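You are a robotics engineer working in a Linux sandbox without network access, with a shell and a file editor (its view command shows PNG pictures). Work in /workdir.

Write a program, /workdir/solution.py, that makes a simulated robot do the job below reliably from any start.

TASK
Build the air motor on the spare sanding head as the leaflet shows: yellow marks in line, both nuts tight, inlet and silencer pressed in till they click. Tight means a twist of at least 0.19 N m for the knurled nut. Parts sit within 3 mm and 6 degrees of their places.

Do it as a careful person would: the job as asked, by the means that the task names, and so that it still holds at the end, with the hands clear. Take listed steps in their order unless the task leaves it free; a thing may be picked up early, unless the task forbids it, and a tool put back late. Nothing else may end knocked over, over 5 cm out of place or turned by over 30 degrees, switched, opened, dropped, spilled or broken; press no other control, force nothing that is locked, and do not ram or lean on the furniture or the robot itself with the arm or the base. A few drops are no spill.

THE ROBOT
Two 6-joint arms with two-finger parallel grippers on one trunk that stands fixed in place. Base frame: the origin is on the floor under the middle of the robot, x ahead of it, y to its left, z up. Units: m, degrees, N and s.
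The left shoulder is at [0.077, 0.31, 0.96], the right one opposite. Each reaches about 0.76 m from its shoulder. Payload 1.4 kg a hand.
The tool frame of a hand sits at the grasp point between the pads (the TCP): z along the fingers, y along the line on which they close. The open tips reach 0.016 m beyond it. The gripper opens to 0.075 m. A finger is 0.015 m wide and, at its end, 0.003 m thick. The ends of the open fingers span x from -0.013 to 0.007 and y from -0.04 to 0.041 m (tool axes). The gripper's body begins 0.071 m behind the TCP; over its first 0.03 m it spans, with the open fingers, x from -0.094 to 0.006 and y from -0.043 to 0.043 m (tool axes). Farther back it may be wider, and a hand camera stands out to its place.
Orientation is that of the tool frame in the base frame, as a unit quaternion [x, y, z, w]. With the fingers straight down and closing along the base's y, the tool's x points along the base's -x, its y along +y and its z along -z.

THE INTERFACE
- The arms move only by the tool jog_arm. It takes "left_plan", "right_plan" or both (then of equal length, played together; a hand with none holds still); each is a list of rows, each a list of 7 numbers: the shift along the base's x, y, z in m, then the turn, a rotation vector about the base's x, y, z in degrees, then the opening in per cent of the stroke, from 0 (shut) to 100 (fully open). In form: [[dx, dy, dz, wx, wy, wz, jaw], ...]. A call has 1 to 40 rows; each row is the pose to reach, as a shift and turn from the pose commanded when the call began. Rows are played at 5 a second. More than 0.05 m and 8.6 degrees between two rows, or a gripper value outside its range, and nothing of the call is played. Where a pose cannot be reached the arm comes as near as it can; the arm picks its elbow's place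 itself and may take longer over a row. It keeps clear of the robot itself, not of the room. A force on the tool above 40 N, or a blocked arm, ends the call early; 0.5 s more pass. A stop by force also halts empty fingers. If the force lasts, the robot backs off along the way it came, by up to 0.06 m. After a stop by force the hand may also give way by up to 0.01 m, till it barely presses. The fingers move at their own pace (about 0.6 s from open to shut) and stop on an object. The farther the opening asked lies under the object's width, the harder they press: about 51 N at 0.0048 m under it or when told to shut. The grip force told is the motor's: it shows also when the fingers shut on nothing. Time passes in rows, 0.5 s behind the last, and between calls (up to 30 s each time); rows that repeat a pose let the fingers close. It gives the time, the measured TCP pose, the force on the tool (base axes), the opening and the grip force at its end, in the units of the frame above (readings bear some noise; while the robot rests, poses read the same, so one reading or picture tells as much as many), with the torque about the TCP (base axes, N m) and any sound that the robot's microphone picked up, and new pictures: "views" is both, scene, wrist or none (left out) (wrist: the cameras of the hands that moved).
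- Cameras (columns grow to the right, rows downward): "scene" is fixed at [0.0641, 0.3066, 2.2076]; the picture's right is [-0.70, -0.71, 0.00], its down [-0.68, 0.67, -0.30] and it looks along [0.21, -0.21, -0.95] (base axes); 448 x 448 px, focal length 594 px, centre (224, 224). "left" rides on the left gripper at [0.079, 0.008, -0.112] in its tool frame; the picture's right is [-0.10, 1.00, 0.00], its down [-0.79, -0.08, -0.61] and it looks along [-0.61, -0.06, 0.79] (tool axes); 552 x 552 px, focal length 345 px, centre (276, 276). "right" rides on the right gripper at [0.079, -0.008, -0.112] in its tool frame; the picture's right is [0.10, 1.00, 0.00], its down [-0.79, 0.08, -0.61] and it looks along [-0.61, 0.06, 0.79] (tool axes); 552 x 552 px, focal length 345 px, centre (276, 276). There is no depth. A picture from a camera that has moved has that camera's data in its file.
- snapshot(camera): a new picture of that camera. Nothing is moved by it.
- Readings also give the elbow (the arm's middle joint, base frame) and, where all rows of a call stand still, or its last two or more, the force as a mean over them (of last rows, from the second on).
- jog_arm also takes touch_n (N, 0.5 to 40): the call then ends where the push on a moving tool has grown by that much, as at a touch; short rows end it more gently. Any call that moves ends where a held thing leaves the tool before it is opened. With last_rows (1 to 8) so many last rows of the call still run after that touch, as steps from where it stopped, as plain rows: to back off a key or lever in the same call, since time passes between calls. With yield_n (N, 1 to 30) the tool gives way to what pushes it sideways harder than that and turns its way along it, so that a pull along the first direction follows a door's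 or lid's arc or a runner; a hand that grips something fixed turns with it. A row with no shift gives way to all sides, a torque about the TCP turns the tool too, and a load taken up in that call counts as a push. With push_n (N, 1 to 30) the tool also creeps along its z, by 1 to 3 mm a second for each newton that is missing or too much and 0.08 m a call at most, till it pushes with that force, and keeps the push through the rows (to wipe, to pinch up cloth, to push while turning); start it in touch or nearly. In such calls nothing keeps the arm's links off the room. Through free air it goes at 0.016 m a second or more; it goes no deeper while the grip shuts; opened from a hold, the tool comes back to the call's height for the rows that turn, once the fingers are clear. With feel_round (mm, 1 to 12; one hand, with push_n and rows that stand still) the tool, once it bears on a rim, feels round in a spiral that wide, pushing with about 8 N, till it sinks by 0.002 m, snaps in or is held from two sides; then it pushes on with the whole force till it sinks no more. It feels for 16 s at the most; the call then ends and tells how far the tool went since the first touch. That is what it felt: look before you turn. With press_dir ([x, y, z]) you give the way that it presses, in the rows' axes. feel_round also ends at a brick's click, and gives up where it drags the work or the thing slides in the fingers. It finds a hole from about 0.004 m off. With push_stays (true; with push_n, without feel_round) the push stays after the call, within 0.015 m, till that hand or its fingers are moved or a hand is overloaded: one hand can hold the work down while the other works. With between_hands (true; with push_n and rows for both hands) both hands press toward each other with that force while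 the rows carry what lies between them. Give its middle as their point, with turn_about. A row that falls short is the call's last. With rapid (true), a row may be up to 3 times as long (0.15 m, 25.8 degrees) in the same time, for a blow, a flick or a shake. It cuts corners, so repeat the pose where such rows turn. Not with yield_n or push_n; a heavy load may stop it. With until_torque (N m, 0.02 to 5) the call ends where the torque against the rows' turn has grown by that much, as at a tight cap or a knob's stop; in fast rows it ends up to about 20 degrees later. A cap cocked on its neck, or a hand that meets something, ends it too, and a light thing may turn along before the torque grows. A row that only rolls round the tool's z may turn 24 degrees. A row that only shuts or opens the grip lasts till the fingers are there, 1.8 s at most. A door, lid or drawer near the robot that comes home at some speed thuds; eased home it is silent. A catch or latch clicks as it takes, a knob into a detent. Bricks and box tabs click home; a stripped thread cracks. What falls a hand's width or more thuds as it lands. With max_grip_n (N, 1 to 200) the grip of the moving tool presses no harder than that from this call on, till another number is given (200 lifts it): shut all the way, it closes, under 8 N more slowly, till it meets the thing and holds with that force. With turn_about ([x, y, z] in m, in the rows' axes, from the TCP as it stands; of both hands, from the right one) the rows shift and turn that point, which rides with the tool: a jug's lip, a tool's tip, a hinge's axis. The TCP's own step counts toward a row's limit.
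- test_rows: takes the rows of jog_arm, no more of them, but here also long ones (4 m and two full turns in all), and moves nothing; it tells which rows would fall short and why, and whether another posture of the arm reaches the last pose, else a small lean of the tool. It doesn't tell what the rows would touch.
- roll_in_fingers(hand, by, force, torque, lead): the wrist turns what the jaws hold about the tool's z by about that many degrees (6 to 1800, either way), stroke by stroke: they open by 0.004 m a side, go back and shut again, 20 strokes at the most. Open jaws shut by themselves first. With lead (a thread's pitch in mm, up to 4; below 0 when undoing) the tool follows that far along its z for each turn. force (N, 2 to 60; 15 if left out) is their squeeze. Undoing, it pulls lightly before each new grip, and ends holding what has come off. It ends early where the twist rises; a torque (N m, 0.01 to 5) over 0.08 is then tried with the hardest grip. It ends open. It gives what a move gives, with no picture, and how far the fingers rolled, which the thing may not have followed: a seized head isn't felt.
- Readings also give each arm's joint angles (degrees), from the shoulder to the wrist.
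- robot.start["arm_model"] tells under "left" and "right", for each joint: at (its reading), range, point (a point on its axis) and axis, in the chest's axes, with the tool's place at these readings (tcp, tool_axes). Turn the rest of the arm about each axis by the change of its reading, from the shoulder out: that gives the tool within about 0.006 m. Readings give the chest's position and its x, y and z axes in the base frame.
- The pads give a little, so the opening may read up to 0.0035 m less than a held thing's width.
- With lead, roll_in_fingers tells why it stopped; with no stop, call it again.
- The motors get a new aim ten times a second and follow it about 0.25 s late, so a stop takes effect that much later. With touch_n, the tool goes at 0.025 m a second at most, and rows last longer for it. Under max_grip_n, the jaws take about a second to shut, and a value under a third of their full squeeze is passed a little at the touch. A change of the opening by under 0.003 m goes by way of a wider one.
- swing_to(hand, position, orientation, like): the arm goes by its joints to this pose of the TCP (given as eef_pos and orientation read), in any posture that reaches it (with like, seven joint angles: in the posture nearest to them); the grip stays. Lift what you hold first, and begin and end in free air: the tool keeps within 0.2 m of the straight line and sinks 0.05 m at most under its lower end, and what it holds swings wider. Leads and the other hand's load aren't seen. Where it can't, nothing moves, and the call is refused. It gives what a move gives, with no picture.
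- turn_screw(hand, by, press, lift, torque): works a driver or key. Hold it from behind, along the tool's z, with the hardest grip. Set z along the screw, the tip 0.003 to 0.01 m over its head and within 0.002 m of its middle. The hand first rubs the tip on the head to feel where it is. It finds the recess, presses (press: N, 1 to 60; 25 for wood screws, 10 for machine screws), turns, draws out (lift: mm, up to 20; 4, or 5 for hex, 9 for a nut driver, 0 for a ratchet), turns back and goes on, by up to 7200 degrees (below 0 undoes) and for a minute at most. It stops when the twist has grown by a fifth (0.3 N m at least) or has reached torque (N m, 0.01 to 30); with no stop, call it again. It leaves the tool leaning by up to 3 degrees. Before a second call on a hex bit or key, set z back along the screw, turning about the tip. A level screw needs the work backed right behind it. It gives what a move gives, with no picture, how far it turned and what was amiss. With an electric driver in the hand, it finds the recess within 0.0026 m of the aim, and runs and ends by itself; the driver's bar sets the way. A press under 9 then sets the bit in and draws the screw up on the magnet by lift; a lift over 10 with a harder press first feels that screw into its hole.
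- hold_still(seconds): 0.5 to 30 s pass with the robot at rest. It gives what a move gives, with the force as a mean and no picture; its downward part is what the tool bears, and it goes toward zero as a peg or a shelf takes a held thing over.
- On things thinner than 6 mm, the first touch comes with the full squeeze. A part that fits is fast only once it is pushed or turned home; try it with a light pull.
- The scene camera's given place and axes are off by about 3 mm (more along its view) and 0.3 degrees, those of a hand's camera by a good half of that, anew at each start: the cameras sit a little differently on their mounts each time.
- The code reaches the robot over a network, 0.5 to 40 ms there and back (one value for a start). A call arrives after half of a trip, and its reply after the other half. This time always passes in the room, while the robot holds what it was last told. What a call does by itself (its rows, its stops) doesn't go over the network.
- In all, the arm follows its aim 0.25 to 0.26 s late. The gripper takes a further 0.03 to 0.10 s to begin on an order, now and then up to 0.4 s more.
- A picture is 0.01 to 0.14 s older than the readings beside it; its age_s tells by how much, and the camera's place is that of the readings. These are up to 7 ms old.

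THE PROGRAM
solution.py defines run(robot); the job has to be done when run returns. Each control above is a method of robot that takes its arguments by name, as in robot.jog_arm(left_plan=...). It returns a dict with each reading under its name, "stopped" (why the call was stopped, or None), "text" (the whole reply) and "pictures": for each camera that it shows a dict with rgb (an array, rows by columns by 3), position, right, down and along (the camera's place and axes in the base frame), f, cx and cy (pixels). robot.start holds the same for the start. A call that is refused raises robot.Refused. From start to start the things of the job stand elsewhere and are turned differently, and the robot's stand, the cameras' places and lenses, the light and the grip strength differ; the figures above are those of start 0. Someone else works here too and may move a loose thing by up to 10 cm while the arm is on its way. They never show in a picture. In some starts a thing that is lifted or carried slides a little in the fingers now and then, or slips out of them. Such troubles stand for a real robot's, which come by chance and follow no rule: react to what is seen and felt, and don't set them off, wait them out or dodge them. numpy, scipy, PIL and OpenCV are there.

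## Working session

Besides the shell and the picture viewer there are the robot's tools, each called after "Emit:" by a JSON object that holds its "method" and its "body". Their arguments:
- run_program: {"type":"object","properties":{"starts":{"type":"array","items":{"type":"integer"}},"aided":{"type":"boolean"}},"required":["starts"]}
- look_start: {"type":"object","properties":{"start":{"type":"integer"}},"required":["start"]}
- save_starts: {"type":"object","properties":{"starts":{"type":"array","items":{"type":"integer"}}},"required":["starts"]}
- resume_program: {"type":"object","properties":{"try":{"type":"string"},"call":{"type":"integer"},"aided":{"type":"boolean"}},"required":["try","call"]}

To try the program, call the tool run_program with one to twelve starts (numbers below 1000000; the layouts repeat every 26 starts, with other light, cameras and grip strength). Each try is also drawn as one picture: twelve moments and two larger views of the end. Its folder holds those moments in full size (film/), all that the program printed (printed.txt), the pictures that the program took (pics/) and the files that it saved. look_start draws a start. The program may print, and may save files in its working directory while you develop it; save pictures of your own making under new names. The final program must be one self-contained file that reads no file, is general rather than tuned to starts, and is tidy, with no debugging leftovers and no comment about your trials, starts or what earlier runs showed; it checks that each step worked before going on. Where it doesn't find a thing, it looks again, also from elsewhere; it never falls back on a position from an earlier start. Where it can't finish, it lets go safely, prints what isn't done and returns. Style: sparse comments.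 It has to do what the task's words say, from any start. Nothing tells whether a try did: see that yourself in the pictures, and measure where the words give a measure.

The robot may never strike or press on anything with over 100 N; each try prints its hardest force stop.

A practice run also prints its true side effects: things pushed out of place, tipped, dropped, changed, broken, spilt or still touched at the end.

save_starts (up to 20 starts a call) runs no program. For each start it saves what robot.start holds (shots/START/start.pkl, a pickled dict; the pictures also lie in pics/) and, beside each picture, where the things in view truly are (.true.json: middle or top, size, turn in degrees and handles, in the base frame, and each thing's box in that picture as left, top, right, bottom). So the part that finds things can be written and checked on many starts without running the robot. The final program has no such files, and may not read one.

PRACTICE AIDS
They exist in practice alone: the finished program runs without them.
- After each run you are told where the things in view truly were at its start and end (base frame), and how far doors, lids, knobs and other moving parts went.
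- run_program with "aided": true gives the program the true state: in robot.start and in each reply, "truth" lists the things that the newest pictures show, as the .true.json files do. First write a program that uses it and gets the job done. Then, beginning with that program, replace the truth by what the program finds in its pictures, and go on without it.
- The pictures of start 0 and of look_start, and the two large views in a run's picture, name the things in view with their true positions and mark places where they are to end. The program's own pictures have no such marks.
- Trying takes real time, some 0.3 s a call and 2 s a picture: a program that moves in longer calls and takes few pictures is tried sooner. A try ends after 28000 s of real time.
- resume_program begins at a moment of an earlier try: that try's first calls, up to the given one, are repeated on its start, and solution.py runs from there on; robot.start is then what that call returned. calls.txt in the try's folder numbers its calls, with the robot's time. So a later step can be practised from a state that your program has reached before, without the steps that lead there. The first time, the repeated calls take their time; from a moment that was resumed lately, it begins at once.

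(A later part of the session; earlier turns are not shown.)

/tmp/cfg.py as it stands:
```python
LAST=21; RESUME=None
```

```bash
cd /workdir; cat src/e_arm.py src/i_locate.py
```

```text
# ---------------------------------------------------------------- arms

# How far a command can lead a joint before friction yields: unloaded, and more for each N m.
FRICTION = np.array([0.32, 0.28, 0.3, 0.83, 0.85, 0.95]) * DEG
LOAD_FRICTION = np.array([0.133, 0.133, 0.133, 0.25, 0.25, 0.25]) * DEG
SAG = np.array([0, 0.029, 0.025, 0.1, 0.5, 0]) * DEG
FLEX = np.array([0.02, 0.02, 0.03, 0.35, 0.5, 0.35]) * DEG
JOINT_LAG = np.array([0.17, 0.1, 0.05, 0.1, 0.15, 0.18]) * DEG
JOINT_STIFFNESS = np.array([80.0, 80.0, 80.0, 10.0, 10.0, 10.0])
HOME_LEVERS = jacobian("left", np.array([0, 0, 90, 90, 0, 0]) * DEG)[:3]

# An arm's errors: joint offsets, flex per N m, shift and tilt of its base, shift and turn of its camera.
USUAL_ERRORS = np.r_[np.array([0, 0.1, -0.3, 0.5, 0, 0, 0, 0.04, 0.12, 0.35, 1.4, 0]) * DEG,
                     0, 0, 0, 0, -0.7 * DEG, np.zeros(6)]
ERROR_SPREAD = np.r_[np.array([0.5, 0.25, 0.4, 3.5, 2, 3.5, 0, 0.01, 0.02, 0.08, 0.35, 0]) * DEG,
                     2.5 * MM, 2.5 * MM, MM, 0.35 * DEG, 0.3 * DEG, np.full(3, 1.6 * MM), np.full(3, 0.13 * DEG)]


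class Arm:
    """One arm, driven in true joint angles: its reading errors and its friction are made up for."""

    def __init__(self, robot, hand):
        self.robot, self.hand, self.other, self.heard = robot, hand, None, []
        self.set_errors(np.zeros(len(USUAL_ERRORS)))
        self.sightings, self.seen_mount = [], None
        self.way, self.trim = np.zeros(6), np.zeros(3)
        self.force, self.force_point = np.zeros(3), np.zeros(3)
        self.opening, self.held, self.in_hand = FULL_OPENING, None, None
        self.note(robot.start)
        self.command = self.reading.copy()

    def set_errors(self, x):
        self.errors, e = x, USUAL_ERRORS + ERROR_SPREAD * x
        self.offset, self.flex = e[:6], e[6:12]
        stand = shift(*arm_base(self.hand))
        self.base = nudged(stand, np.r_[e[12:15] - HOME_LEVERS @ self.offset, e[15:17], 0]) @ inv(stand)
        self.into_base = inv(self.base)
        self.low = np.maximum(JOINT_LOW, COMMAND_LOW + self.offset + 2 * DEG)
        self.high = np.minimum(JOINT_HIGH, COMMAND_HIGH + self.offset - 2 * DEG)
        self.mount = nudged(CAMERA_MOUNT[self.hand], e[17:])

    def forward(self, q):
        return self.base @ forward(self.hand, q)

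    def inverse(self, T):
        return inverse(self.hand, self.into_base @ T)

    def margin(self, q):
        return np.minimum(q - self.low, self.high - q).min()

    def reach(self, T):
        """Joint angles that put the fingertips where T has them; the tool leans if it has to."""
        tip = apply(T, FINGERTIP)
        across = unit(np.cross(UP, tip - arm_base(self.hand)))
        tried = []
        for lean in sorted(np.arange(-45, 30, 1.5), key=abs):
            tried.append(self.inverse(turned_about(T, tip, across * lean * DEG)))
            if self.margin(tried[-1]) > -DEG:
                break
        return np.clip(max(tried, key=self.margin), self.low - DEG, self.high + DEG)

    def call(self, control, **arguments):
        reply = control(**arguments)
        self.note(reply)
        self.other.note(reply)
        self.heard += [line for line in reply["text"].splitlines() if line.startswith("heard")]

    def note(self, reply):
        """Takes in a reply; the joint readings are sharpened with the finer position reading."""
        self.reply = reply
        side, j = SIDE[self.hand], np.array(reply[self.hand + "_joint angles"]) * DEG
        q = np.array([-side * j[0], j[1], j[3], j[4], side * (j[5] - np.pi / 2), side * j[6]])
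        J = jacobian(self.hand, q)[:3]
        miss = np.array(reply[self.hand + "_eef_pos"]) - forward(self.hand, q)[:3, 3]
        self.reading = q + J.T @ np.linalg.solve(J @ J.T + 0.015 * np.eye(3), miss)
        self.width = reply[self.hand + "_width"]

    def error(self, q):
        return self.offset + self.flex * gravity_torque(self.hand, q) - FLEX * self.effort(q)

    def effort(self, q):
        """The joint torques that exert the wanted force."""
        if not self.force.any():
            return np.zeros(6)
        return self.force @ jacobian(self.hand, q, apply(forward(self.hand, q), self.force_point))[:3]

    def bias(self, q):
        """How far the command must lie from the joints to make up for sag and to exert the wanted force."""
        return self.effort(q) / JOINT_STIFFNESS - SAG * gravity_torque(self.hand, q)

    def band(self, q):
        return FRICTION + LOAD_FRICTION * np.abs(gravity_torque(self.hand, q) - self.effort(q))

    @property
    def strain(self):
        """What the motors pull with beyond that bias, in units of their friction."""
        q = self.reading + self.offset
        return (self.command - self.bias(q) - self.reading) / self.band(q)

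    @property
    def motor(self):
        """The readings less the play by which each link trails its motor."""
        return self.reading - JOINT_LAG * np.clip(self.strain, -1, 1)

    @property
    def q(self):
        return self.motor + self.error(self.reading + self.offset)

    @property
    def tool(self):
        return self.forward(self.q)

    def swing(self, q):
        self.command = q - self.error(q)
        T = forward(self.hand, self.command)
        self.call(self.robot.swing_to, hand=self.hand, position=T[:3, 3].tolist(),
                  orientation=Rotation.from_matrix(T[:3, :3]).as_quat().tolist())

    def pin_command(self):
        """After a stop the commanded pose is not known; this sets it to where the arm is."""
        self.way[:] = 0
        try:
            self.swing(self.reading + self.error(self.reading + self.offset))
        except self.robot.Refused:
            self.command = self.reading.copy()

    def play(self, commands, openings=None, **options):
        """Plays joint commands as rows. Returns False if the robot stopped on the way."""
        openings = [self.opening] * len(commands) if openings is None else openings
        steps, last = [], self.command
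        for command, opening in zip(commands, openings):
            command = np.clip(command, COMMAND_LOW, COMMAND_HIGH)
            steps += [(step, opening) for step in self.joint_path(last, command, 0.047, 8.2 * DEG)]
            last = command
        for first in range(0, len(steps), 40):
            part, origin, rows = steps[first:first + 40], forward(self.hand, self.command), []
            for command, opening in part:
                d = gap(forward(self.hand, command), origin)
                rows.append([*d[:3].tolist(), *(d[3:] / DEG).tolist(), float(np.clip(100 * opening / FULL_OPENING, 0, 100))])
            before = self.reading  #D
            self.call(self.robot.jog_arm, **{self.hand + "_plan": rows}, **options)
            trace(self, before, part, options)  #D
            self.command, self.opening = part[-1]
            if self.reply["stopped"] or "out of reach" in self.reply["text"]:
                log('STOP', self.reply["stopped"], [l for l in self.reply["text"].split("\n") if "reach" in l], level=0)  #D
                slipped = self.held if "left the tool" in (self.reply["stopped"] or "") else None
                self.pin_command()
                self.other.pin_command()
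                if slipped:
                    self.held = None
                    raise Lost(f"the {slipped.kind} slipped out of the fingers")
                return False
        return True

    def commands_for(self, path):
        """Commands that lead each joint by its friction, so that the arm itself runs along the path."""
        commands, last = [], self.q
        for q in path:
            self.way = np.clip(self.way + (q - last) / (0.12 * DEG), -1, 1)
            commands.append(self.resting_command(q) + self.way * (self.band(q) + JOINT_LAG))
            last = q
        return commands

    def follow(self, path, ease=False, **options):
        """Runs along the postures. With ease, the motors let off at the end and friction holds the arm."""
        begin, commands = self.q, self.commands_for(path)
        first_way = np.clip((path[0] - begin) / (0.12 * DEG), -1, 1)
        taut = self.reading + self.bias(begin) + 0.8 * first_way * self.band(begin)
        slack = commands[-1] - self.way * (self.band(path[-1]) + JOINT_LAG) * [0.3, 1, 1, 1, 1, 1]
        return self.play([taut] + commands + commands[-1:] + [slack] * ease, **options)

    def go(self, goal, step=0.012, **options):
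        return self.follow(self.line_path(self.tool, goal, step), **options)

    def land(self, goal, rise=14 * MM):
        """Comes down on the goal with every joint on the move, which leaves the least to friction.

        What it misses by is allowed for at the next landing.
        """
        aim = shift(*self.trim) @ goal
        tip, q = apply(aim, FINGERTIP), self.reach(aim)
        out = unit((tip - arm_base(self.hand)) * [1, 1, 0])
        twists = [DEG * (2 * (out - UP) + lean * np.cross(UP, out)) for lean in (0, -1.5, 1.5, -3, 3)]
        high = max((shift(z=14 * MM) @ turned_about(aim, tip, twist) for twist in twists),
                   key=lambda T: min(np.abs(self.reach(T) - q)[1:4].min(), 1.5 * DEG))
        stops = [self.tool] + [shift(z=rise - 14 * MM) @ high] * int(rise > 18 * MM) + [high]
        path = [step for a, b in zip(stops, stops[1:]) for step in self.line_path(a, b, 0.012)]
        self.follow(path + self.line_path(high, aim, 4.9 * MM), ease=True)
        miss = apply(goal, FINGERTIP) - apply(self.tool, FINGERTIP)
        self.trim = np.clip(self.trim + 0.65 * np.clip(miss, -4 * MM, 4 * MM), -6 * MM, 6 * MM)
        log('   land', ((self.q - q) / DEG).round(2), (-miss / MM).round(1), 'q3', round(self.q[2] / DEG), level=2)  #D

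    def grip(self, opening, squeeze=200):
        self.play([self.command] * 2, [opening] * 2, max_grip_n=squeeze)

    def shake(self):
        """Rocks the joints just beyond their friction, so that a part that binds can find its way."""
        centre = self.command - self.way * (self.band(self.q) + JOINT_LAG) * [1, 0, 1, 1, 1, 1]
        reach = self.band(self.q) * [1.2, 0, 0.9, 1.5, 1.5, 1.5]
        self.play([centre + reach * np.cos(k * np.pi / 3 + np.array([0, 0, 1.6, 1.6, 0, 3])) for k in range(12)] + [centre])
        self.way *= [0, 1, 0, 0, 0, 0]

    def rub(self, goal, radius, push, way=1):
        """Comes down on the goal and circles round it under a light push, so that a part finds its hole."""
        commands, weight = self.commands_for(self.line_path(self.tool, goal, 2 * MM)), self.force
        self.force = weight - push * UP
        radii = radius * np.interp(np.arange(32), (0, 20, 28, 31), (0.3, 1, 0.6, 0))
        spiral = radii * np.exp(0.9j * way * np.arange(32) + 1j * radius / MM)
        commands += self.commands_for([self.reach(shift(p.real, p.imag) @ goal) for p in spiral])
        self.way[:] = 0
        self.play(commands[:1] + commands + [self.resting_command(self.reach(goal))])
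        self.force = weight

    def resting_command(self, q):
        return q - self.error(q) + self.bias(q)

    def relax(self):
        self.way[:] = 0
        self.play([self.reading + self.bias(self.q)])

    def joint_path(self, start, goal, step=0.04, turn_step=7.5 * DEG):
        count = 1
        while True:
            path = [start + (goal - start) * i / count for i in range(count + 1)]
            poses = [forward(self.hand, q) for q in path]
            gaps = np.array([gap(a, b) for a, b in zip(poses[1:], poses)])
            excess = max(norm(gaps[:, :3]).max() / step, norm(gaps[:, 3:]).max() / turn_step)
            if excess <= 1:
                return path[1:]
            count = max(count + 1, int(count * excess))

    def line_path(self, start, goal, step):
        d = gap(goal, start)
        count = 1 + int(max(norm(d[:3]) / step, norm(d[3:]) / (6 * DEG)))
        return [self.reach(nudged(start, d * (i + 1) / count)) for i in range(count)]

    def view(self):
        view = View(self.robot.snapshot(camera=self.hand)["pictures"][self.hand], self.tool @ self.mount, self.mount, self.width)
        view.arm, view.motor, view.opening = self, self.motor, self.width
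        return view

    def camera_at(self, motor):
        return self.forward(motor + self.error(motor + self.offset)) @ self.mount

    def find_fingers(self, views):
        """Places the camera on the hand by the outline of the open fingers, dark in all the views."""
        view = views[0]
        picture = dict(rgb=np.max([v.rgb for v in views], axis=0), f=view.focal, cx=view.centre[0] + 0.5, cy=view.centre[1] + 0.5)
        view = View(picture, self.mount, self.mount, FULL_OPENING)
        view.hand = None
        start = search([view], FINGER_OUTLINE, np.eye(4), 4 * MM, 0.4 * MM)[0]
        fit = Fit([view], FINGER_OUTLINE, np.eye(4), spread(2, 2, 0, 0), start=start)
        if fit.support > 0.8:
            self.seen_mount = inv(fit.pose) @ self.mount

    def calibrate(self, head, head_spread):
        """Fits the arm's errors to its sightings of the head. Returns the head's pose."""
        weights = []
        for motor, _, covariance in self.sightings:
            J = jacobian(self.hand, motor, head[:3, 3])
            weights.append(np.linalg.cholesky(np.linalg.inv(2 * covariance + (0.06 * DEG) ** 2 * J @ J.T)).T)

        def misses(x):
            self.set_errors(x[6:])
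            place = nudged(head, head_spread @ x[:6])
            rows = [w @ gap(self.camera_at(motor) @ seen, place) for w, (motor, seen, _) in zip(weights, self.sightings)]
            if self.seen_mount is not None:
                rows.append(np.r_[(self.mount @ inv(self.seen_mount))[:3, 3] / (0.15 * MM), 0, 0, 0])
            return np.array(rows)

        x = np.r_[np.zeros(6), self.errors]
        for tolerance in (100, 20, 6, 6):
            r = misses(x)
            trust = 1 / np.sqrt(1 + (norm(r)[:, None] / tolerance) ** 2)
            J = np.array([((misses(x + 1e-4 * e) - r) * trust).ravel() / 1e-4 for e in np.eye(len(x))])
            x = x - np.linalg.solve(J @ J.T + np.eye(len(x)), J @ (r * trust).ravel() + x)
        self.misfit = np.median(norm(misses(x)))
        return nudged(head, head_spread @ x[:6])

    def twist(self, point):
        """The torque on the tool about the upright line through the point."""
        force, torque = (np.array(self.reply[self.hand + name]) for name in ("_force", "_ft_torque"))
        return (torque + np.cross(self.tool[:3, 3] - point, force))[2]
# ---------------------------------------------------------------- placing known things in pictures

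def best_fit(fits):
    return max(fits, key=lambda fit: (fit.support - 0.4) * fit.count - 0.3 * fit.surprise ** 2)


def fit_resting(views, part, radius, in_holder=False):
    """A part that rests near its last known pose, on the table or in a holder whose pose is known."""
    wide, angular = radius > 8 * MM, part.kind not in ROUND or tilt_of(part.pose) > 1
    if in_holder:
        start = search(views, part.shape, part.pose, 4 * MM, 0.4 * MM)[0]
        return best_fit(Fit(views, part.shape, part.pose, spread(1.5, 0.2, 2, 4 * angular), start=T) for T in (start, part.pose))
    found = [search(views, part.shape, nudged(part.pose, [0, 0, z * MM, 0, 0, a * DEG]), radius, max(0.5 * MM, radius / 16))
             for z in ((-4, 0, 4) if wide else (0,)) for a in ((-4, 0, 4) if wide and angular else (0,))]
    starts = [T for T, _ in sorted(found, key=lambda f: -f[1])[:3]] + [part.pose]
    freedom = spread(radius / MM / 2, 2.5 if wide else 1.5, 0.5, 4 * angular)
    return best_fit(Fit(views, part.shape, part.pose, freedom, (4, 3, 2, 1.5), start) for start in starts)


def fit_held(views, shape, own, in_hand, loose):
    """A part between the fingers of the hand that took the own view; if loose, it may have slid and swung in them."""
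    guess = own.tool @ in_hand
    scale = np.array([3, 0.8, 3, 1.5, 4, 1.5] if loose else [0.8, 0.5, 0.8, 1, 2, 1]) * np.repeat([MM, DEG], 3)
    R, lever = own.tool[:3, :3], guess[:3, 3] - apply(own.tool, FINGERTIP * 0.8)
    freedom = np.block([[R, np.cross(R.T, lever).T], [np.zeros((3, 3)), R]]) * scale
    fit = Fit(views, shape, guess, freedom, (5, 4, 3, 2, 1.5) if loose else (3, 2, 1.5))
    if loose:
        sight = unit(fit.pose[:3, 3] - own.camera[:3, 3])
        fit = best_fit([fit] + [Fit(views, shape, guess, freedom, start=shift(*(d * MM * sight)) @ fit.pose) for d in (-8, -4, 4, 8)])
    if loose and fit.support < 0.65:
        moves = [np.array([x, 0, z, 0, a, 0]) for x, z, a in itertools.product((-1.3, 0, 1.3), repeat=3)]
        freedom = freedom * [1, 1, 1, 1, 2.5, 1]
        fit = best_fit([fit] + [Fit(views, shape, guess, freedom, (5, 3, 2, 1.5), nudged(guess, freedom @ m)) for m in moves])
    return fit


def fit_seated(views, part, seat, highest):
    """A part somewhere on the upright line over its seat."""
    if not GRIPS[part.kind].symmetry:
        seat = seat @ rot_z(yaw_of(inv(seat) @ part.pose))
    heights = np.arange(0, highest + 2 * MM, 1.5 * MM)
    scores = [edge_scores(views, part.shape, shift(z=z) @ seat, np.zeros((1, 4)))[0] for z in heights]
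    heights = {0.0, *heights[np.argsort(scores)[-3:]]}
    fit = best_fit(Fit(views, part.shape, shift(z=z) @ seat, spread(0.7, 1.5, 1.5, 3)) for z in heights)
    if part.kind == "bearing" and fit.support < 0.75:
        cocked = [shift(z=z * MM) @ seat @ rot_z(a * DEG) @ rot_x(14 * DEG) for z in (3, 6, 9) for a in range(0, 360, 60)]
        fit = best_fit([fit] + [Fit(views, part.shape, T, spread(1.5, 2, 6, 0)) for T in cocked])
    return fit


def place_camera(view, head, built):
    """Corrects a view's camera by the head in it."""
    arm = view.arm
    J = jacobian(arm.hand, arm.q, apply(arm.into_base, head[:3, 3]))
    freedom = np.hstack([J * 0.12 * DEG, spread(0.8, 0.8, 0.05, 0.05)])
    marks = screw_marks(view, head, 4)
    start = search([view], HEAD, head, 4 * MM, 0.5 * MM)[0] if len(marks) < 2 else head
    fit = Fit([view], HEAD, head, freedom, (5, 3, 2, 1.5), start, marks)
    log('   camera', arm.hand[0], (gap(fit.pose @ shift(z=.12), head @ shift(z=.12)) / U).round(1), round(fit.support, 2), fit.count, len(marks), level=2)  #D
    if fit.support > 0.4:
        view.camera = head @ inv(fit.pose) @ view.camera


def refit_mate(views, mate):
    """Corrects the pose of a part on the motor that has some play."""
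    rotor = mate.kind == "rotor"
    freedom = spread(0.5, 0.3, 2 if mate.kind == "shaft" else 0.3, 15 if rotor else 1)
    fit = best_fit(Fit(views, ROTOR_TOP if rotor else mate.shape, mate.pose, freedom, (3, 2, 1.5), mate.pose @ rot_z(a * DEG))
                   for a in (range(-32, 33, 8) if rotor else (0,)))
    log('  mate', (gap(fit.pose, mate.pose) / U).round(1), round(fit.support, 2), fit.count, level=2)  #D
    if fit.support > 0.45 and fit.count > 20:
        mate.pose = fit.pose
```

```bash
cd /workdir; cat src/g_room.py src/j_grasps.py src/c_parts.py
```

```text
# ---------------------------------------------------------------- keeping clear of things

# Balls round the hand's motor and camera, and coarser ones round its fingers: x, y, z and radius in the tool frame.
HAND_BALLS = np.array([[-44, 0, -115, 32], [-44, 0, -142, 32], [-44, 0, -170, 36], [15, 0, -135, 16], [45, 4, -135, 16],
                       [87, 8, -123, 31]]) * MM
FINGER_BALLS = np.array([[-3, 2, 4, 15], [-18, 8, -28, 28], [-20, 10, -70, 36], [-68, 10, -68, 36]]) * MM
# The beam that carries the arms, with the margin that the robot keeps from it: front, half width, bottom and top.
BEAM = 0.168, 0.445, 0.77, 0.882


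class Thing:
    def __init__(self, kind, T, shape=None):
        self.kind, self.pose, self.shape = kind, T, shape or SHAPES[kind]
        self.built = False

    @property
    def middle(self):
        return apply(self.pose, self.shape.height / 2 * UP)

    @property
    def cloud(self):
        return apply(self.pose, self.shape.cloud)

    @property
    def guard(self):
        """The cloud, made wider for a fitting that stands free, as a touch would tip it over."""
        wide = 1.6 if self.kind in FITTINGS and not self.built and tilt_of(self.pose) < 0.5 else 1
        return apply(self.pose, self.shape.cloud * [wide, wide, 1])


def arm_balls(arm, q):
    """The tool's pose, and the centres and radii of balls that cover the arm from the palm back."""
    points, axes, T = chain(arm.hand, q)
    _, shoulder, elbow, wrist, knuckle, _ = points
    centres = np.vstack([apply(T, HAND_BALLS[:, :3] * [1, SIDE[arm.hand], 1]), knuckle + 0.03 * axes[4], knuckle + 0.062 * axes[4],
                         wrist + 0.05 * axes[4], wrist + np.outer([0, 0.2, 0.4, 0.6, 0.8, 1], elbow - wrist), (elbow + shoulder) / 2])
    return arm.base @ T, apply(arm.base, centres), np.r_[HAND_BALLS[:, 3], 0.036, 0.04, 0.03, np.full(7, 0.045)]


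def finger_balls(T, opening):
    centres = FINGER_BALLS[:, :3] + [0, opening / 2, 0]
    return apply(T, np.vstack([centres, centres * [1, -1, 1]])), np.tile(FINGER_BALLS[:, 3], 2)


def room_from_beam(T, hand):
    x, y, z = apply(T, np.vstack([hand.corners, HAND_BALLS[:, :3]])).T
    outside = np.column_stack([x - BEAM[0], np.abs(y) - BEAM[1], np.maximum(BEAM[2] - z, z - BEAM[3])])
    radii = np.r_[np.zeros(len(hand.corners)), np.minimum(HAND_BALLS[:, 3], 0.022)]
    return (norm(np.maximum(outside, 0)) + np.minimum(outside.max(1), 0) - radii).min()


class Space:
    """What one arm must keep clear of. Clearances are ratios: 1 is just enough for comfort, 0 is a touch."""

    def __init__(self, arm, things, walls, other_postures):
        self.arm, self.walls, other = arm, walls, arm.other
        self.cloud = np.vstack([thing.guard for thing in things])
        self.tree = cKDTree(self.cloud, balanced_tree=False)
        self.focus, self.nearby = np.zeros(3), None
        self.other_centres, self.other_radii = np.zeros((1, 3)), np.zeros(1)
        for q in other_postures:
            T, centres, radii = arm_balls(other, q)
            fingers, finger_radii = finger_balls(T, max(other.opening, other.width))
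            self.other_centres = np.vstack([self.other_centres, centres, fingers])
            self.other_radii = np.r_[self.other_radii, radii, finger_radii]

    def near(self, point):
        if norm(point - self.focus) > 0.03:
            self.focus, self.nearby = point, self.cloud[self.tree.query_ball_point(point, 0.19)]
        return self.nearby

    def clearance(self, q, opening, footing=False):
        """With footing, what lies lower than the fingertips may be as close to them as it likes."""
        T, centres, radii = arm_balls(self.arm, q)
        hand = hand_shape(opening)
        corners = apply(T, hand.corners)
        room = min((centres[:, 2] - radii).min(), corners[hand.corners[:, 2] < 0, 2].min() + 4 * MM) - TABLE_Z
        if room < 0:
            return room / (9 * MM)
        room = min(room, (self.tree.query(centres, distance_upper_bound=0.09)[0] - radii).min())
        fingers, finger_radii = finger_balls(T, opening)
        own = np.vstack([centres[:8], fingers])
        room = min(room, norm(own[:, None] - [arm_base(self.arm.hand), centres[-1]]).min() - 0.1)
        if own[:, 0].min() < 0.27:
            room = min(room, room_from_beam(forward(self.arm.hand, q - self.arm.offset), hand))
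        centres, radii = np.vstack([centres, fingers]), np.r_[radii, finger_radii]
        room = min(room, (centres[:, :2] @ self.walls[:, :2].T + self.walls[:, 2] - radii[:, None]).min(),
                   (norm(centres[:, None] - self.other_centres) - radii[:, None] - self.other_radii).min() - 18 * MM)
        ratio = min(room / (9 * MM), 4.0)
        if ratio < 0:
            return ratio
        points = self.near(T[:3, 3])
        local = (points - T[:3, 3]) @ T[:3, :3]
        close = (np.abs(local - [-0.044, 0, -0.042]) < [0.07, 0.045 + max(opening / 2, 0.02), 0.08]).all(1)
        if footing:
            close &= (points[:, 2] > corners[hand.corners[:, 2] > 0, 2].min() - 0.2 * MM) | (local[:, 2] < -0.02)
        local = local[close]
        if len(local):
            ratio = min(ratio, (hand.distance(local) / (1.2 * MM + 0.035 * norm(local - FINGERTIP))).min())
        return ratio

    def comfort(self, T, opening):
        """How good a tool pose is for working in, by reach and clearance; 0 or less is impossible."""
        q = self.arm.inverse(T)
        margin = self.arm.margin(q) / DEG
        if margin < 0:
            return -1.0
        clear = self.clearance(q, opening, footing=True)
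        steady = np.interp(q[2] / DEG, (35, 50, 62, 75), (0.45, 0.62, 0.88, 1))
        sight = apply(T, np.linspace(0.7 * FINGERTIP, self.arm.mount[:3, 3], 20)[3:-2])
        steady *= np.interp(self.tree.query(sight, distance_upper_bound=0.012)[0].min(), (4 * MM, 9 * MM), (0.7, 1))
        return steady * min(clear, 0.7 + margin / 6, 2.0) * (1 - 0.15 * np.exp(-margin / 12) - 0.1 * np.exp(-max(clear, 0) / 2))

    def passage(self, q, opening):
        """The clearance on the move, which takes in the fingertips and what they hold."""
        T = self.arm.forward(q)
        points = apply(T, FINGERTIP + np.outer([-0.5, 0.5], [0, opening, 0]))
        if self.arm.held:
            points = np.vstack([points, apply(T @ self.arm.in_hand, self.arm.held.shape.cloud[::7])])
        room = min(self.tree.query(points, distance_upper_bound=0.04)[0].min(), points[:, 2].min() - TABLE_Z)
        return min(room / (9 * MM), self.clearance(q, opening))

    def route(self, start, goal, opening, leeway):
        """Postures that lead from start to goal, lifted as far as needed."""
        def raised(q, by):
            return self.arm.reach(shift(z=by) @ self.arm.forward(q)) if by else q

        def tightest(stops):
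            worst = np.inf
            for a, b in zip(stops, stops[1:]):
                for q in self.arm.joint_path(a, b, 0.012):
                    tip = self.arm.forward(q)[:3, 3]
                    need = min(2.5, *(0.7 * min(c, 2.5) - 0.3 + norm((tip - end) / [0.02, 0.02, 0.08]) for c, end in ends))
                    worst = min(worst, self.passage(q, opening) - need)
            return worst

        ends = [(self.passage(q, opening), self.arm.forward(q)[:3, 3]) for q in (start, goal)]
        heights = np.array([end[2] for _, end in ends])
        ways = [[start, goal]]
        for level, tilt in ((heights.max(), 0), (heights.max() + 0.04, 0), (max(heights.max() + 0.06, 0.97), 0), (1.0, 0.25)):
            a, b = (raised(q, max(level - z, 0)) - [0, tilt, 0, 0, 0, 0] for q, z in zip((start, goal), heights))
            ways += [[start, a, b, goal]] + [[start, a, posture(self.arm, *REST), b, goal]] * int(level >= 0.97)
        tried = []
        for stops in sorted(ways, key=len):
            tried.append((tightest(stops), stops))
            if tried[-1][0] >= 0:
                break
        worst, stops = max(tried, key=lambda t: t[0])
        if worst < -leeway:
            raise Failure(f"no free way for the {self.arm.hand} arm")
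        return stops


def screens(view, subject, things):
    """The shapes and poses of the things that may hide the subject in a view."""
    eye = view.camera[:3, 3]
    line = eye + np.linspace(0.1, 1, 20)[:, None] * (subject.middle - eye)
    return [(t.shape, t.pose) for t in things if t is not subject and t.kind != "leaflet"
            and norm(line - t.middle).min() < t.shape.reach + t.shape.height / 2 + subject.shape.reach + 0.02]
# ---------------------------------------------------------------- choosing grasps

# width and height of the fingertips (mm), squeeze (N), weight (N), angle after which the part looks the same (degrees)
Grip = collections.namedtuple("Grip", "width height squeeze weight symmetry")
GRIPS = {
    "bearing": Grip(26, 3.5, 45, 0.3, 0), "shaft": Grip(10, 44, 25, 0.4, 0), "plate": Grip(58, 2.5, 45, 3.9, 180),
    "rotor": Grip(40, 10, 30, 2.2, 0), "cylinder": Grip(58, 10, 45, 2.8, 360), "vane": Grip(10.8, 22, 30, 0, 180),
    "cover": Grip(58, 4, 45, 2.1, 360), "washer": Grip(17, -2.5, 10, 0, 0), "nut": Grip(24.5, 7, 20, 0.2, 0),
    "inlet": Grip(15, 15, 40, 0.2, 0), "silencer": Grip(16, 18, 40, 0.1, 0),
}
PRESS_RADII = {"bearing": 9.5, "plate": 20, "rotor": 14, "cylinder": 26.5, "cover": 21, "washer": 6.5, "nut": 8}
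Grasp = collections.namedtuple("Grasp", "score arm tool opening")
WORKABLE, GOOD = 0.3, 0.9


def heading(arm, point):
    return np.arctan2(*(point - arm_base(arm.hand))[1::-1])


def spins(kind, step=15):
    return [rot_z(a * DEG) for a in range(0, 360, GRIPS[kind].symmetry or step)]


def pinch(height, pitch, offset=0.0, azimuth=np.pi / 2, deep=False):
    """The tool's pose, in a part's frame, with the lowest corner of the fingertips at that height."""
    along = (-1.5 if deep else 3.5) * MM * np.clip(pitch / (25 * DEG), -1, 1)
    lift = 6 * MM * np.sin(abs(pitch)) - along * np.sin(pitch)
    return shift(0, offset, height + lift) @ tool_turn(azimuth, pitch) @ shift(-along, 0, -FINGERTIP[2])


def holds(kind):
    """Ways to hold a part, each with a factor that tells how well it is liked."""
    grip = GRIPS[kind]
    offsets = (0, -10, 10, -20, 20) if grip.width > 50 else (0,)
    azimuths = (90, -90) if grip.symmetry == 360 else (90,)
    deep = SHAPES[kind].height > (grip.height + 15) * MM
    return [(pinch(grip.height * MM, pitch * DEG, offset * MM, azimuth * DEG, deep), 1 - (offset / 32) ** 2 - abs(pitch) / 300)
            for pitch in range(-40, 61, 5) for offset in offsets for azimuth in azimuths]


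def best_pick(space, kind, T, hold):
    """The best way to take a part at T with the given hold."""
    best, width = Grasp(0.0, space.arm, None, 0), GRIPS[kind].width * MM
    for spin in spins(kind):
        tool = T @ spin @ hold
        for play, liking in ((18 * MM, 1.0), (9 * MM, 0.6)):
            opening = min(width + play, FULL_OPENING)
            score = liking * space.comfort(tool, opening)
            for rise in (0.015, 0.035):
                if score > best.score:
                    q = space.arm.reach(shift(z=rise) @ tool)
                    score = min(score, liking * space.clearance(q, opening, footing=True))
            if score > best.score:
                best = Grasp(score, space.arm, tool, opening)
            if score > 1.2 or score <= -1:
                break
    return best


class Place:
    """Where a part is to go: its pose there, how far above that it first meets something, and how far it may slide alone.

    onward lists moves that the hand must be able to make with the part before it lets go.
    """

    def __init__(self, kind, T, entry=0.0, drops=(0,), mate=None, onward=()):
        self.kind, self.pose, self.entry, self.drops = kind, T, entry * MM, np.array(drops) * MM
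        self.mate, self.onward = mate, onward

    def best(self, space, hold, step=15):
        """The score, the part's pose and the drop of the best way to bring it here with the given hold."""
        best = 0.0, None, 0.0
        opening = GRIPS[self.kind].width * MM
        for spin in spins(self.kind, step):
            tool = self.pose @ spin @ hold
            above = space.comfort(shift(z=self.entry + 10 * MM) @ tool, opening)
            for drop in self.drops:
                liking = 1 - (drop - self.drops[0]) / 0.07
                score = liking * above
                for move in (np.eye(4), *self.onward):
                    if score > best[0]:
                        score = min(score, liking * space.comfort(shift(z=drop) @ move @ tool, opening))
                if score > best[0]:
                    best = score, self.pose @ spin, drop
        return best


RELEASE = 3.2 * MM


def place_scores(spaces, place):
    """The holds that can bring a part to the place, the best first: (score, space, hold)."""
    scored = [(liking * place.best(space, hold)[0], space, hold) for space in spaces for hold, liking in holds(place.kind)]
    return sorted((s for s in scored if s[0] > WORKABLE), key=lambda s: -s[0])


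def both(a, b):
    return 0.0 if min(a, b) <= 0 else (2 / (a ** -3 + b ** -3)) ** (1 / 3)


def direct_grasp(kind, T, scored, floor=0.0):
    """The best grasp of a part at T among the scored holds."""
    best = Grasp(floor, None, None, 0)
    for score, space, hold in scored:
        if both(score, 2) <= best.score:
            break
        grasp = best_pick(space, kind, T, hold)
        if both(score, grasp.score) > best.score:
            best = grasp._replace(score=both(score, grasp.score))
    return best


def best_touch(spaces, points):
    """How shut fingers best bear on all the points from above; the tool's pose is given for a point at the origin."""
    best = Grasp(0.0, None, None, 0)
    for space, yaw, pitch in itertools.product(spaces, range(-60, 61, 15), range(-20, 61, 10)):
        hold = pinch(0, pitch * DEG, 0, yaw * DEG + heading(space.arm, points[0]))
        score = liking = 1.6 * (1 - abs(pitch) / 200 - abs(yaw) / 600)
        for point in points:
            if score > best.score:
                score = min(score, liking / 1.6 * space.comfort(shift(*point) @ hold, 0))
        if score > best.score:
            best = Grasp(score, space.arm, hold, 0)
    return best


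def best_sweep(spaces, seat, opening):
    """The arm, the hold and the two ends of the widest arc through which a nut over the seat can be turned."""
    sweeps = []
    for space, pitch in itertools.product(spaces, range(0, 51, 5)):
        hold = pinch(GRIPS["nut"].height * MM, pitch * DEG, 0, heading(space.arm, seat))

        def free(angle):
            tools = [shift(*(seat + z * UP)) @ rot_z(angle) @ hold for z in (0, 8 * MM)]
            return all(space.arm.inverse(T)[2] > 46 * DEG and space.comfort(T, opening) > 0.5 for T in tools)

        ends = [max(itertools.takewhile(free, way * np.arange(0, 81, 5) * DEG), key=abs, default=0.0) for way in (-1, 1)]
        sweeps.append((ends[1] - ends[0] - pitch ** 2 / 50 * DEG, space.arm, hold, *ends))
    return max(sweeps, key=lambda sweep: sweep[0])[1:]
# ---------------------------------------------------------------- the things on the table

SEAT, STUD_TOP, STUD_Y = 70, 151, 36
SCREWS = np.array([[86 * x, 86 * y, 16.3] for x, y in ((1, 1), (1, -1), (-1, -1), (-1, 1))]
                  + [[84 * np.cos(a * DEG), 84 * np.sin(a * DEG), 40.3] for a in (0, 120, 240)]) * MM
BROWN = np.array([1.0, -1.4, 0.4], np.float32)


def slab(height, hole=4.7):
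    holes = [ring(hole, z, 0, y, face) for y in (STUD_Y, -STUD_Y) for z, face in ((height, "t"), (0, "b"))]
    return [Prism(28.8, 46.8, 14.3, 0.1, height - 0.1)] + holes


def rotor_slots(z, normal):
    lines = []
    for k in range(5):
        a, b, c, d = apply(rot_z(72 * k * DEG), [[19.5, 1.9, z], [8.8, 1.9, z], [8.8, -1.9, z], [19.5, -1.9, z]])
        lines += [(a, b, normal), (b, c, normal), (c, d, normal)]
    return lines


STUDS = Shape([p for y in (STUD_Y, -STUD_Y) for p in (disc(3.95, SEAT, STUD_TOP - 2, 0, y, "s"), ring(2.6, STUD_TOP, 0, y))])
HEAD = Shape(
    [Prism(99.7, 99.7, 14, 0, 9.9, edges="t"), disc(74, 10, 36, edges=""), disc(64, 36, 48, edges=""),
     disc(50, 48, 58.5, edges="t"), Prism(28.8, 46.8, 14.3, 58.5, SEAT, edges="t"),
     Prism(30, 13, 1, 38, 66, 59, -49, -40, edges=""), ring(13.3, SEAT)]
    + [Prism(13, 8, 0.1, 10, 35, 81 * np.cos(a * DEG), 81 * np.sin(a * DEG), a, edges="") for a in (0, 120, 240)]
    + STUDS.prisms, 4)

SHAPES = {
    "bearing": Shape([disc(12.85, 0.2, 7.8)] + [ring(r, z, face=face) for r in (10.85, 7.4) for z, face in ((7.8, "t"), (0.2, "b"))]),
    "shaft": Shape([disc(4.8, 2, 68, edges="s"), disc(3.7, 0, 70, edges="tb")]),
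    "plate": Shape(slab(10) + [ring(5.8, 10), ring(5.8, 0, face="b")], 3),
    "rotor": Shape([disc(19.85, 0, 29.8), ring(5.5, 29.8), ring(5.5, 0, face="b")], 2, rotor_slots(29.8, UP) + rotor_slots(0, -UP)),
    "cylinder": Shape(slab(30, 4.5) + [ring(22.95, 30, 2.1), ring(22.95, 0, 2.1, face="b")], 3),
    "vane": Shape([Prism(5.3, 1.45, 0.3, 0, 29.8)], 1.2, tint=BROWN),
    "cover": Shape(slab(16, 4.9) + [disc(8.2, 16, 26.5, 16), disc(8.2, 16, 26.5, -16),
                                    ring(4.3, 26.6, 16), ring(4.3, 26.6, -16)], 3),
    "washer": Shape([disc(8.5, 0, 1.8, edges="t"), ring(4.5, 1.8), ring(4.5, 0, face="b")], 1.5),
    "nut": Shape([disc(12.1, 5, 18), disc(8, 0, 5, edges="b"), ring(4.2, 18)]),
    "inlet": Shape([disc(3.9, 0, 12, edges="s"), disc(7.5, 12, 26, edges="bs"), disc(5.5, 26, 40, edges="s"),
                    disc(4.2, 40, 44, edges="t"), ring(2.7, 44)], 1.5),
    "silencer": Shape([disc(3.9, 0, 12, edges="s"), disc(8.2, 12, 16, edges="b"), disc(7.9, 16, 47.5)], 1.5),
    "block": Shape([Prism(85, 27.5, 0.1, 0, 18, 0, 22.5), Prism(85, 22.5, 0.1, 0, 28, 0, -27.5)], 5),
    "board": Shape([Prism(62.5, 45, 0.1, 0, 8, -37.5), Prism(37.5, 45, 0.1, 0, 21, 62.5)]
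                   + [p for y in (22, -22) for p in (Prism(22, 4, 0.1, 8, 16, -68, y, edges="t"), ring(5, 21, 62, y))], 5),
    "leaflet": Shape([Prism(151, 210, 0.1, -1, 0, 151, edges="t")], 10),
}
LEAFLET_LEAN = shift(-0.073, 0, 0.003) @ rot_y(-61 * DEG)
ROUND = ("bearing", "shaft", "washer", "nut", "inlet", "silencer")
FITTINGS = ("inlet", "silencer")
TIPPY = ("shaft", "vane") + FITTINGS
ROTOR_TOP = Shape([ring(19.85, 29.8), ring(5.5, 29.8)], 1.2, rotor_slots(29.8, UP))


# ---------------------------------------------------------------- the hand

FULL_OPENING = 0.075
FINGERTIP = np.array([0, 0, 16 * MM])
# Sections of a finger: z, front x, back x, thickness at the front and at the back.
FINGER = [(15.5, 6, -6.8, 2.7, 2.7), (-12, 6, -28, 7.7, 5), (-52, 6, -75, 22.5, 10)]
FINGER_OUTLINE = Shape([], 1.0, [(np.multiply(a, [1, side, 1]), np.multiply(b, [1, side, 1]), (1, 0, 0)) for side in (1, -1) for a, b in (
    ((5.5, 44.34, -9.1), (5.5, 40.33, 13.4)), ((5.5, 37.5, 14.9), (5.5, 39.5, 14.9)),
    ((1.5, 37.5, 14.9), (-6.5, 37.5, 14.9)), ((-9.95, 37.5, 10.9), (-28.7, 37.5, -15.1)))])


def box(xs, ys, zs):
    return np.array(list(itertools.product(xs, ys, zs))) * MM


@functools.lru_cache(None)
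def hand_at(half_millimetres):
    half, pieces = half_millimetres / 4, []
    for side, sections in itertools.product((1, -1), zip(FINGER, FINGER[1:])):
        pieces.append(MM * np.array([[x, side * (half + y), z] for z, front, back, thick, thin in sections
                                     for x, y in ((front, 0), (front, thick), (back, 0), (back, thin))]))
    flanges = [box((-94, 6), (side * half, side * (half + 24)), (-52, -71)) for side in (1, -1)]
    return Hulls(pieces + flanges + [box((-94, 6), (-43, 43), (-71, -101))])


def hand_shape(opening):
    return hand_at(round(2 * opening / MM))
```

```bash
cd /workdir; cat src/d_vision.py; cat dev/harness.py dev/main.py dev/mk.py dev/show.py dev/lg
```

```text
# ---------------------------------------------------------------- pictures

CAMERA_MOUNT = {
    "left": pose([0.079, 0.0077, -0.1125], turn([-0.4964, -0.5475, 1.6013])),
    "right": pose([0.079, -0.0077, -0.1125], turn([-0.5336, -0.4839, 1.4151])),
}


def sample(image, pixels):
    grid = pixels.astype(np.float32)
    return cv2.remap(image, grid[..., 0], grid[..., 1], cv2.INTER_LINEAR, borderMode=cv2.BORDER_REPLICATE)


def change(difference, tint):
    return norm(difference) if tint is None else np.sqrt(norm(difference) * np.maximum(2 * difference @ tint, 0))


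class View:
    """A hand camera's picture, with the pose that the camera truly had."""

    def __init__(self, picture, camera, mount, opening):
        self.rgb, self.focal = picture["rgb"], picture["f"]
        self.centre = np.array([picture["cx"], picture["cy"]]) - 0.5
        self.camera, self.mount, self.hand = camera, mount, hand_shape(opening)
        self.screens = []

    @property
    def tool(self):
        return self.camera @ inv(self.mount)

    def tones(self):
        return cv2.GaussianBlur(np.sqrt(self.rgb.astype(np.float32) + 8), (0, 0), 0.6)

    def clear(self):
        """The pixels that the camera's own hand leaves free."""
        hand = self.covered([apply(self.tool, corners) for corners in self.hand.pieces + [box((-94, 8), (-47, 47), (-56, -88))]], 12)
        return np.pad(~hand[3:-3, 3:-3], 3)

    def covered(self, bodies, border):
        """The pixels on and round convex bodies, each given by its corners."""
        mask = np.zeros(self.rgb.shape[:2], np.uint8)
        for corners in bodies:
            corners = corners[(corners - self.camera[:3, 3]) @ self.camera[:3, 2] > 0.02]
            if len(corners):
                hull = cv2.convexHull(np.round(self.project(corners)).astype(np.int32))
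                cv2.fillConvexPoly(mask, hull, 1)
                cv2.polylines(mask, [hull], True, 1, border)
        return mask > 0

    def project(self, points, camera=None):
        camera = self.camera if camera is None else camera
        local = (points - camera[:3, 3]) @ camera[:3, :3]
        return self.centre + self.focal * local[..., :2] / np.maximum(local[..., 2:], 1e-3)

    def rays(self, pixels):
        flat = (np.asarray(pixels) - self.centre) / self.focal
        return unit(np.concatenate([flat, np.ones_like(flat[..., :1])], -1) @ self.camera[:3, :3].T)

    def on_level(self, pixels, z):
        rays = self.rays(pixels)
        return self.camera[:3, 3] + rays * (z - self.camera[2, 3]) / np.minimum(rays[..., 2:], -1e-3)

    def shows(self, points, of=None):
        seen = (np.abs(self.project(points) - self.centre) < self.centre - 3).all(1)
        for shape, T in ([(self.hand, self.tool)] if self.hand else []) + self.screens:
            if seen.any() and shape is not of:
                into = inv(T)
                seen[seen] = ~shape.hides(apply(into, self.camera[:3, 3]), apply(into, points[seen]), -0.2 * MM)
        return seen

    def edges(self, shape, T):
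        """The shape's edge points in sight (its own frame), their pixels and their normals in the picture."""
        local, tangents = shape.edges(apply(inv(T), self.camera[:3, 3]))
        seen = self.shows(apply(T, local), shape)
        local, tangents = local[seen], tangents[seen]
        pixels = self.project(apply(T, local))
        along = unit(self.project(apply(T, local + 1e-4 * tangents)) - pixels)
        normals = along[:, ::-1] * [1, -1]
        outward = ((pixels - self.project(apply(T, shape.centre))) * normals).sum(1, keepdims=True) >= 0
        return local, pixels, np.where(outward, normals, -normals)

    def contrast(self, pixels, normals, offsets, tint):
        """How sharply the picture changes across each edge, at offsets along its normal."""
        along = normals[:, None, ::-1] * [1, -1]
        line = pixels[:, None] + offsets[:, None] * normals[:, None]
        a, b, c, d = (sample(self.tones, line + i * 0.6 * normals[:, None] + j * along)
                      for i, j in ((1, 0.7), (1, -0.7), (-1, 0.7), (-1, -0.7)))
        return np.maximum(change(c + d - a - b, tint) / 2.4 - 0.25 * norm(a - b + c - d), 0)

    def find_edges(self, pixels, normals, reach, tint=None):
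        """For each edge point the offset of the likeliest edge near it, and how far to trust that."""
        offsets = np.arange(-np.ceil(2 * reach) - 1, np.ceil(2 * reach) + 2) / 2
        strength = self.contrast(pixels, normals, offsets, tint)
        left, middle, right = strength[:, :-2], strength[:, 1:-1], strength[:, 2:]
        merit = np.sqrt(middle) * ((middle >= left) & (middle > right)) * np.exp(-0.8 * (offsets[1:-1] / reach) ** 2)
        best = np.arange(len(pixels)), merit.argmax(1)
        fine = 0.25 * (left[best] - right[best]) / np.minimum(left[best] + right[best] - 2 * middle[best], -1e-6)
        trust = np.clip((middle[best] - 0.12) / 0.4, 0, 1) * (merit[best] > 0)
        return offsets[1:-1][best[1]] + np.clip(fine, -0.3, 0.3), trust


def edge_scores(views, shape, T, moves):
    """How well the shape's edges lie on edges of the pictures after each move (x, y, z, yaw)."""
    total, count = np.zeros(len(moves)), 0
    for view in views:
        local, _, normals = view.edges(shape, T)
        if len(local) < 6:
            continue
        stride = 1 + len(local) // 120
        arms, normals = local[::stride] @ T[:3, :3].T, normals[::stride]
        points = T[:3, 3] + moves[:, None, :3] + arms + moves[:, None, 3:] * np.cross(UP, arms)
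        pixels, along = view.project(points), normals[:, ::-1] * [1, -1]
        across, lengthwise = (sample(view.tones, pixels - d) - sample(view.tones, pixels + d) for d in (normals, along))
        strength = np.maximum(change(across, shape.tint) - 1.2 * norm(lengthwise), 0)
        total += (strength / (strength + 0.8)).sum(1)
        count += len(arms)
    return total / max(count, 1)


def search(views, shape, T, radius, step):
    """The best level shift of the shape within the radius, and its score."""
    ticks = np.arange(-int(radius / step), int(radius / step) + 1) * step
    moves = np.array([(x, y, 0, 0) for x in ticks for y in ticks if np.hypot(x, y) <= radius])
    scores = edge_scores(views, shape, T, moves)
    best = np.argmax(scores * (1 - 0.1 * (norm(moves) / radius) ** 2))
    return shift(*moves[best, :3]) @ T, scores[best]


def pixel_jacobian(view, points, pivot):
    """How the points' pixels move when they shift and turn about the pivot."""
    R = view.camera[:3, :3]
    local = (points - view.camera[:3, 3]) @ R
    slopes = view.focal / local[:, 2, None, None] * (R.T[:2] - (local[:, :2] / local[:, 2:])[:, :, None] * R.T[2])
    return np.concatenate([slopes, np.cross((points - pivot)[:, None], slopes)], axis=2)


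class Fit:
    """A shape's pose fitted to edges. The columns of freedom span how far it may lie from the guess."""

    def __init__(self, views, shape, guess, freedom, reaches=(4, 3, 2, 1.5), start=None, marks=None):
        self.pose = guess if start is None else start
        x = np.linalg.lstsq(freedom, gap(self.pose, guess), rcond=None)[0]
        self.support, self.count, information = 0.0, 0, np.eye(len(x))
        for reach in reaches:
            J, error, trust = self.measure(views, shape, reach, marks)
            self.count = len(error)
            if self.count < 6:
                break
            J, step = J @ freedom, np.zeros(len(x))
            for scale in (reach / 2, reach / 3, reach / 4):
                weight = trust / (1 + ((error - J @ step) / scale) ** 2) ** 1.5
                information = J.T @ (weight[:, None] * J) + np.eye(len(x))
                step = np.linalg.solve(information, J.T @ (weight * error) - x)
            x = x + step
            self.pose = nudged(guess, freedom @ x)
            self.support = np.mean(np.minimum(2 * trust, 1) * (np.abs(error - J @ step) < 0.9))
        self.covariance = freedom @ np.linalg.inv(information) @ freedom.T
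        self.surprise = norm(x)

    def measure(self, views, shape, reach, marks):
        rows, pivot = [np.zeros((0, 8))], self.pose[:3, 3]
        for view in views:
            local, pixels, normals = view.edges(shape, self.pose)
            if len(local):
                J = np.einsum("ni,nij->nj", normals, pixel_jacobian(view, apply(self.pose, local), pivot))
                rows.append(np.column_stack([J, *view.find_edges(pixels, normals, reach, shape.tint)]))
        if marks:
            points = apply(self.pose, [point for point, _ in marks])
            error = np.array([pixel for _, pixel in marks]) - views[0].project(points)
            J = pixel_jacobian(views[0], points, pivot).reshape(-1, 6)
            rows.append(np.column_stack([J, error.ravel(), np.full(len(J), 40.0)]))
        rows = np.vstack(rows)
        return rows[:, :6], rows[:, 6], rows[:, 7]


def spread(level, height, tilt, yaw):
    """Freedom of a pose, in millimetres and degrees."""
    return np.diag([level * MM, level * MM, height * MM, tilt * DEG, tilt * DEG, yaw * DEG]) + 1e-9 * np.eye(6)
import pickle,time,sys
np.set_printoptions(suppress=True,linewidth=200)
class Counted:
    def __init__(s,r,n=0): s.r=r; s.n=n; s.start=r.start; s.Refused=r.Refused; s.truth={}; s.log=[]
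    def __getstate__(s): return dict(n=s.n)
    def __setstate__(s,d): s.__dict__.update(d)
    def __getattr__(s,k):
        f=getattr(s.r,k)
        def g(**a):
            s.n+=1; r=f(**a)
            for t in r.get('truth') or []: s.truth[(t['name'],*t['centre'])]=t
            [log(l,level=0) for l in r['text'].split('\n') if l.startswith('heard')]
            s.last=r; return r
        return g
NAMES={'ball bearing':'bearing','motor shaft':'shaft','end plate':'plate','rotor':'rotor','motor cylinder':'cylinder','vane':'vane','motor cover':'cover','washer':'washer','knurled nut':'nut','air inlet':'inlet','silencer':'silencer','vane block':'block','parts board':'board'}
def true_things(ts):
    out=[]
    for t in ts:
        T=shift(*t['centre'][:2],t['foot_top_z'][0])@rot_z((t['yaw']+(0 if t['name'] in('vane','rotor') else 90))*DEG)
        if t['name']=='leaflet': out.append(Thing('leaflet',T@shift(-.0965)@rot_y(-61*DEG)))
        elif t['name'] in NAMES: out.append(Thing(NAMES[t['name']],T))
    return out
U=np.r_[[MM]*3,[DEG]*3]; ROBOT=None; PRINT=-1; KEEP=[0]
def log(*a,level=1,keep=None):
    if ROBOT is None: return
    t=' '.join(' '.join(str(x).split()) if isinstance(x,np.ndarray) else str(x) for x in a).replace('[ ','[').replace(' ]',']')
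    if keep:
        views,part,T=keep
        pickle.dump((views,part.kind,part.pose,T,[a.in_hand for a in JOB.arms if a.held],JOB.head),open(f'k{ROBOT.n}.pkl','wb'))
    with open('log.txt','a') as f: f.write(f'{level} {ROBOT.n} {t}\n')
    if level<=PRINT: print(ROBOT.n,t)
def _view_state(s): return {k:v for k,v in s.__dict__.items() if k not in('tones','clear')}
View.__getstate__=_view_state
def _named_shape(k): return HEAD if k=='head' else SHAPES[k]
def _shape_reduce(s,p):
    for k,v in [('head',HEAD),*SHAPES.items()]:
        if v is s: return _named_shape,(k,)
    return object.__reduce_ex__(s,p)
Shape.__reduce_ex__=_shape_reduce
import types
_m=types.ModuleType('sol'); sys.modules['sol']=_m
for _k,_v in list(globals().items()):
    if (isinstance(_v,type) or _k=='_named_shape') and _v.__module__==_view_state.__module__: _v.__module__='sol'; setattr(_m,_k,_v)

def wrench(arm): return np.r_[arm.reply[arm.hand+'_force'],arm.reply[arm.hand+'_ft_torque']]
def weigh(arm):
    T=arm.tool; out=[]
    for z in (.04,0,.04,0):
        arm.go(shift(z=z)@T,.01); out.append(np.r_[wrench(arm),jacobian(arm.hand,arm.reading).T@wrench(arm),arm.command-arm.reading])
    pickle.dump(out,open('wr.pkl','ab')); log('  weigh',arm.held.kind,np.array(out)[:,2],np.mean(out,0)[:3].round(1))
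def keep_survey(job,views,missing):
    pickle.dump((views,job.head,list(ROBOT.truth.values()),job.things),open(f'survey{ROBOT.n}.pkl','wb'))
    log('STOCK missing',missing,[(t.kind,round(float(t.merit),2),round(tilt_of(t.pose)/DEG)) for t in job.things if not t.built and t.kind not in('head','leaflet') and (t.merit<.78 or tilt_of(t.pose)>.1)],level=0)

def trace(arm,before,part,options):
    r=arm.reply
    with open('trace.pkl','ab') as f: pickle.dump(dict(n=ROBOT.n,h=arm.hand,r0=before,c0=arm.command,c=np.array([c for c,_ in part]),r=arm.reading,off=arm.offset,w=wrench(arm),force=arm.force,fp=arm.force_point,width=arm.width,by=sys._getframe(2).f_code.co_name,reply={k:v for k,v in r.items() if k not in('pictures','truth')},opt=options),f)
import os
START=int(os.getcwd().split('start')[-1]) if '_start' in os.getcwd() else -1

def extra(arm): return [l for l in arm.reply['text'].split('\n') if not l.startswith(('left_','right_','chest','time')) and 'joints allow' not in l]

def dump_state():
    import traceback; log(traceback.format_exc().replace('\n',' | '),level=4); pickle.dump((JOB,0),open(f'st{ROBOT.n}.pkl','wb'))
import traceback
def run(robot):
    global ROBOT,JOB
    if RESUME:
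        JOB,first=pickle.load(open(RESUME,'rb')); ROBOT=Counted(robot,JOB.arms[0].robot.n)
        for a in JOB.arms: a.robot=ROBOT
        for t in JOB.things: t.shape.__dict__.setdefault('tint',None)
    else:
        ROBOT=Counted(robot); JOB=Job(ROBOT); JOB.survey(); first=0
    t0=time.time()
    try:
        if 'experiment' in globals(): return experiment(JOB)
        for i,step in list(enumerate(JOB.steps()+[lambda:0]))[first:LAST+1]:
            pickle.dump((JOB,i),open(f'ck{i}_{ROBOT.n}.pkl','wb'))
            if i<LAST: log("STEP",i,round(time.time()-t0),ROBOT.last.get("time_s") if "last" in ROBOT.__dict__ else 0,level=0); JOB.carry_out(step)
    except Exception as e:
        print('step',locals().get('i'),ROBOT.n,''.join(traceback.format_exc().splitlines(True)[-5:])); log(traceback.format_exc())
    print('real',round(time.time()-t0),'cpu',round(time.process_time()))
"mk.py [last step] [run-folder step] [extra.py]: builds a development solution.py"
import sys,glob,subprocess
a=[x for x in sys.argv[1:] if not x.endswith('.py')]; last=int(a[0]) if a else 99; res=None
if len(a)>1: res=glob.glob(f'/workdir/runs/{a[1]}/ck{a[2]}_*.pkl')[0]; print(res)
open('/tmp/cfg.py','w').write(f'LAST={last}; RESUME={res!r}\n')
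subprocess.run(['python3','/workdir/dev/build.py','/workdir/dev/harness.py','/tmp/cfg.py','/workdir/dev/main.py']+[x for x in sys.argv[1:] if x.endswith('.py')])
"show.py run n... [pad=] [size=]: overlays of kept views"
from lib import *
o=dict(pad=1.6,size=300,cols=4,raw=0); o.update({k:float(v) for k,v in (x.split('=') for x in sys.argv if '=' in x)}); ims=[]; lab=[]; run=sys.argv[1]
for n in [x for x in sys.argv[2:] if '=' not in x]:
    if 'start' in n: run=n; continue
    views,kind,T0,T,_,H=kept(run,n)
    for v in views:
        c=v.project(apply(T,SHAPES[kind].cloud)); b=(*(c.max(0)+c.min(0))/2,min(np.ptp(c,axis=0).max()/2*o['pad'],300))
        ims.append(overlay(v,[(SHAPES[kind],T if not o['raw'] else shift(z=9)),(HEAD,H if not o['raw'] else shift(z=9))],int(o['size']),box=b)); lab.append(n+v.arm.hand[0])
mont(ims,'/workdir/view/a.png',min(int(o['cols']),len(ims)),labels=lab)
#!/bin/bash
# lg run from to [level]
awk -v a=$2 -v b=$3 -v l=${4:-1} '$1<=l && $2>=a && $2<=b && (l>2 || $3!="tap" && $3!="camera")' /workdir/runs/$1/log.txt | cut -d' ' -f2- | sed -E 's/-?0\.([] ])/0\1/g; s/([[ -])0\./\1./g; s/  */ /g'
```

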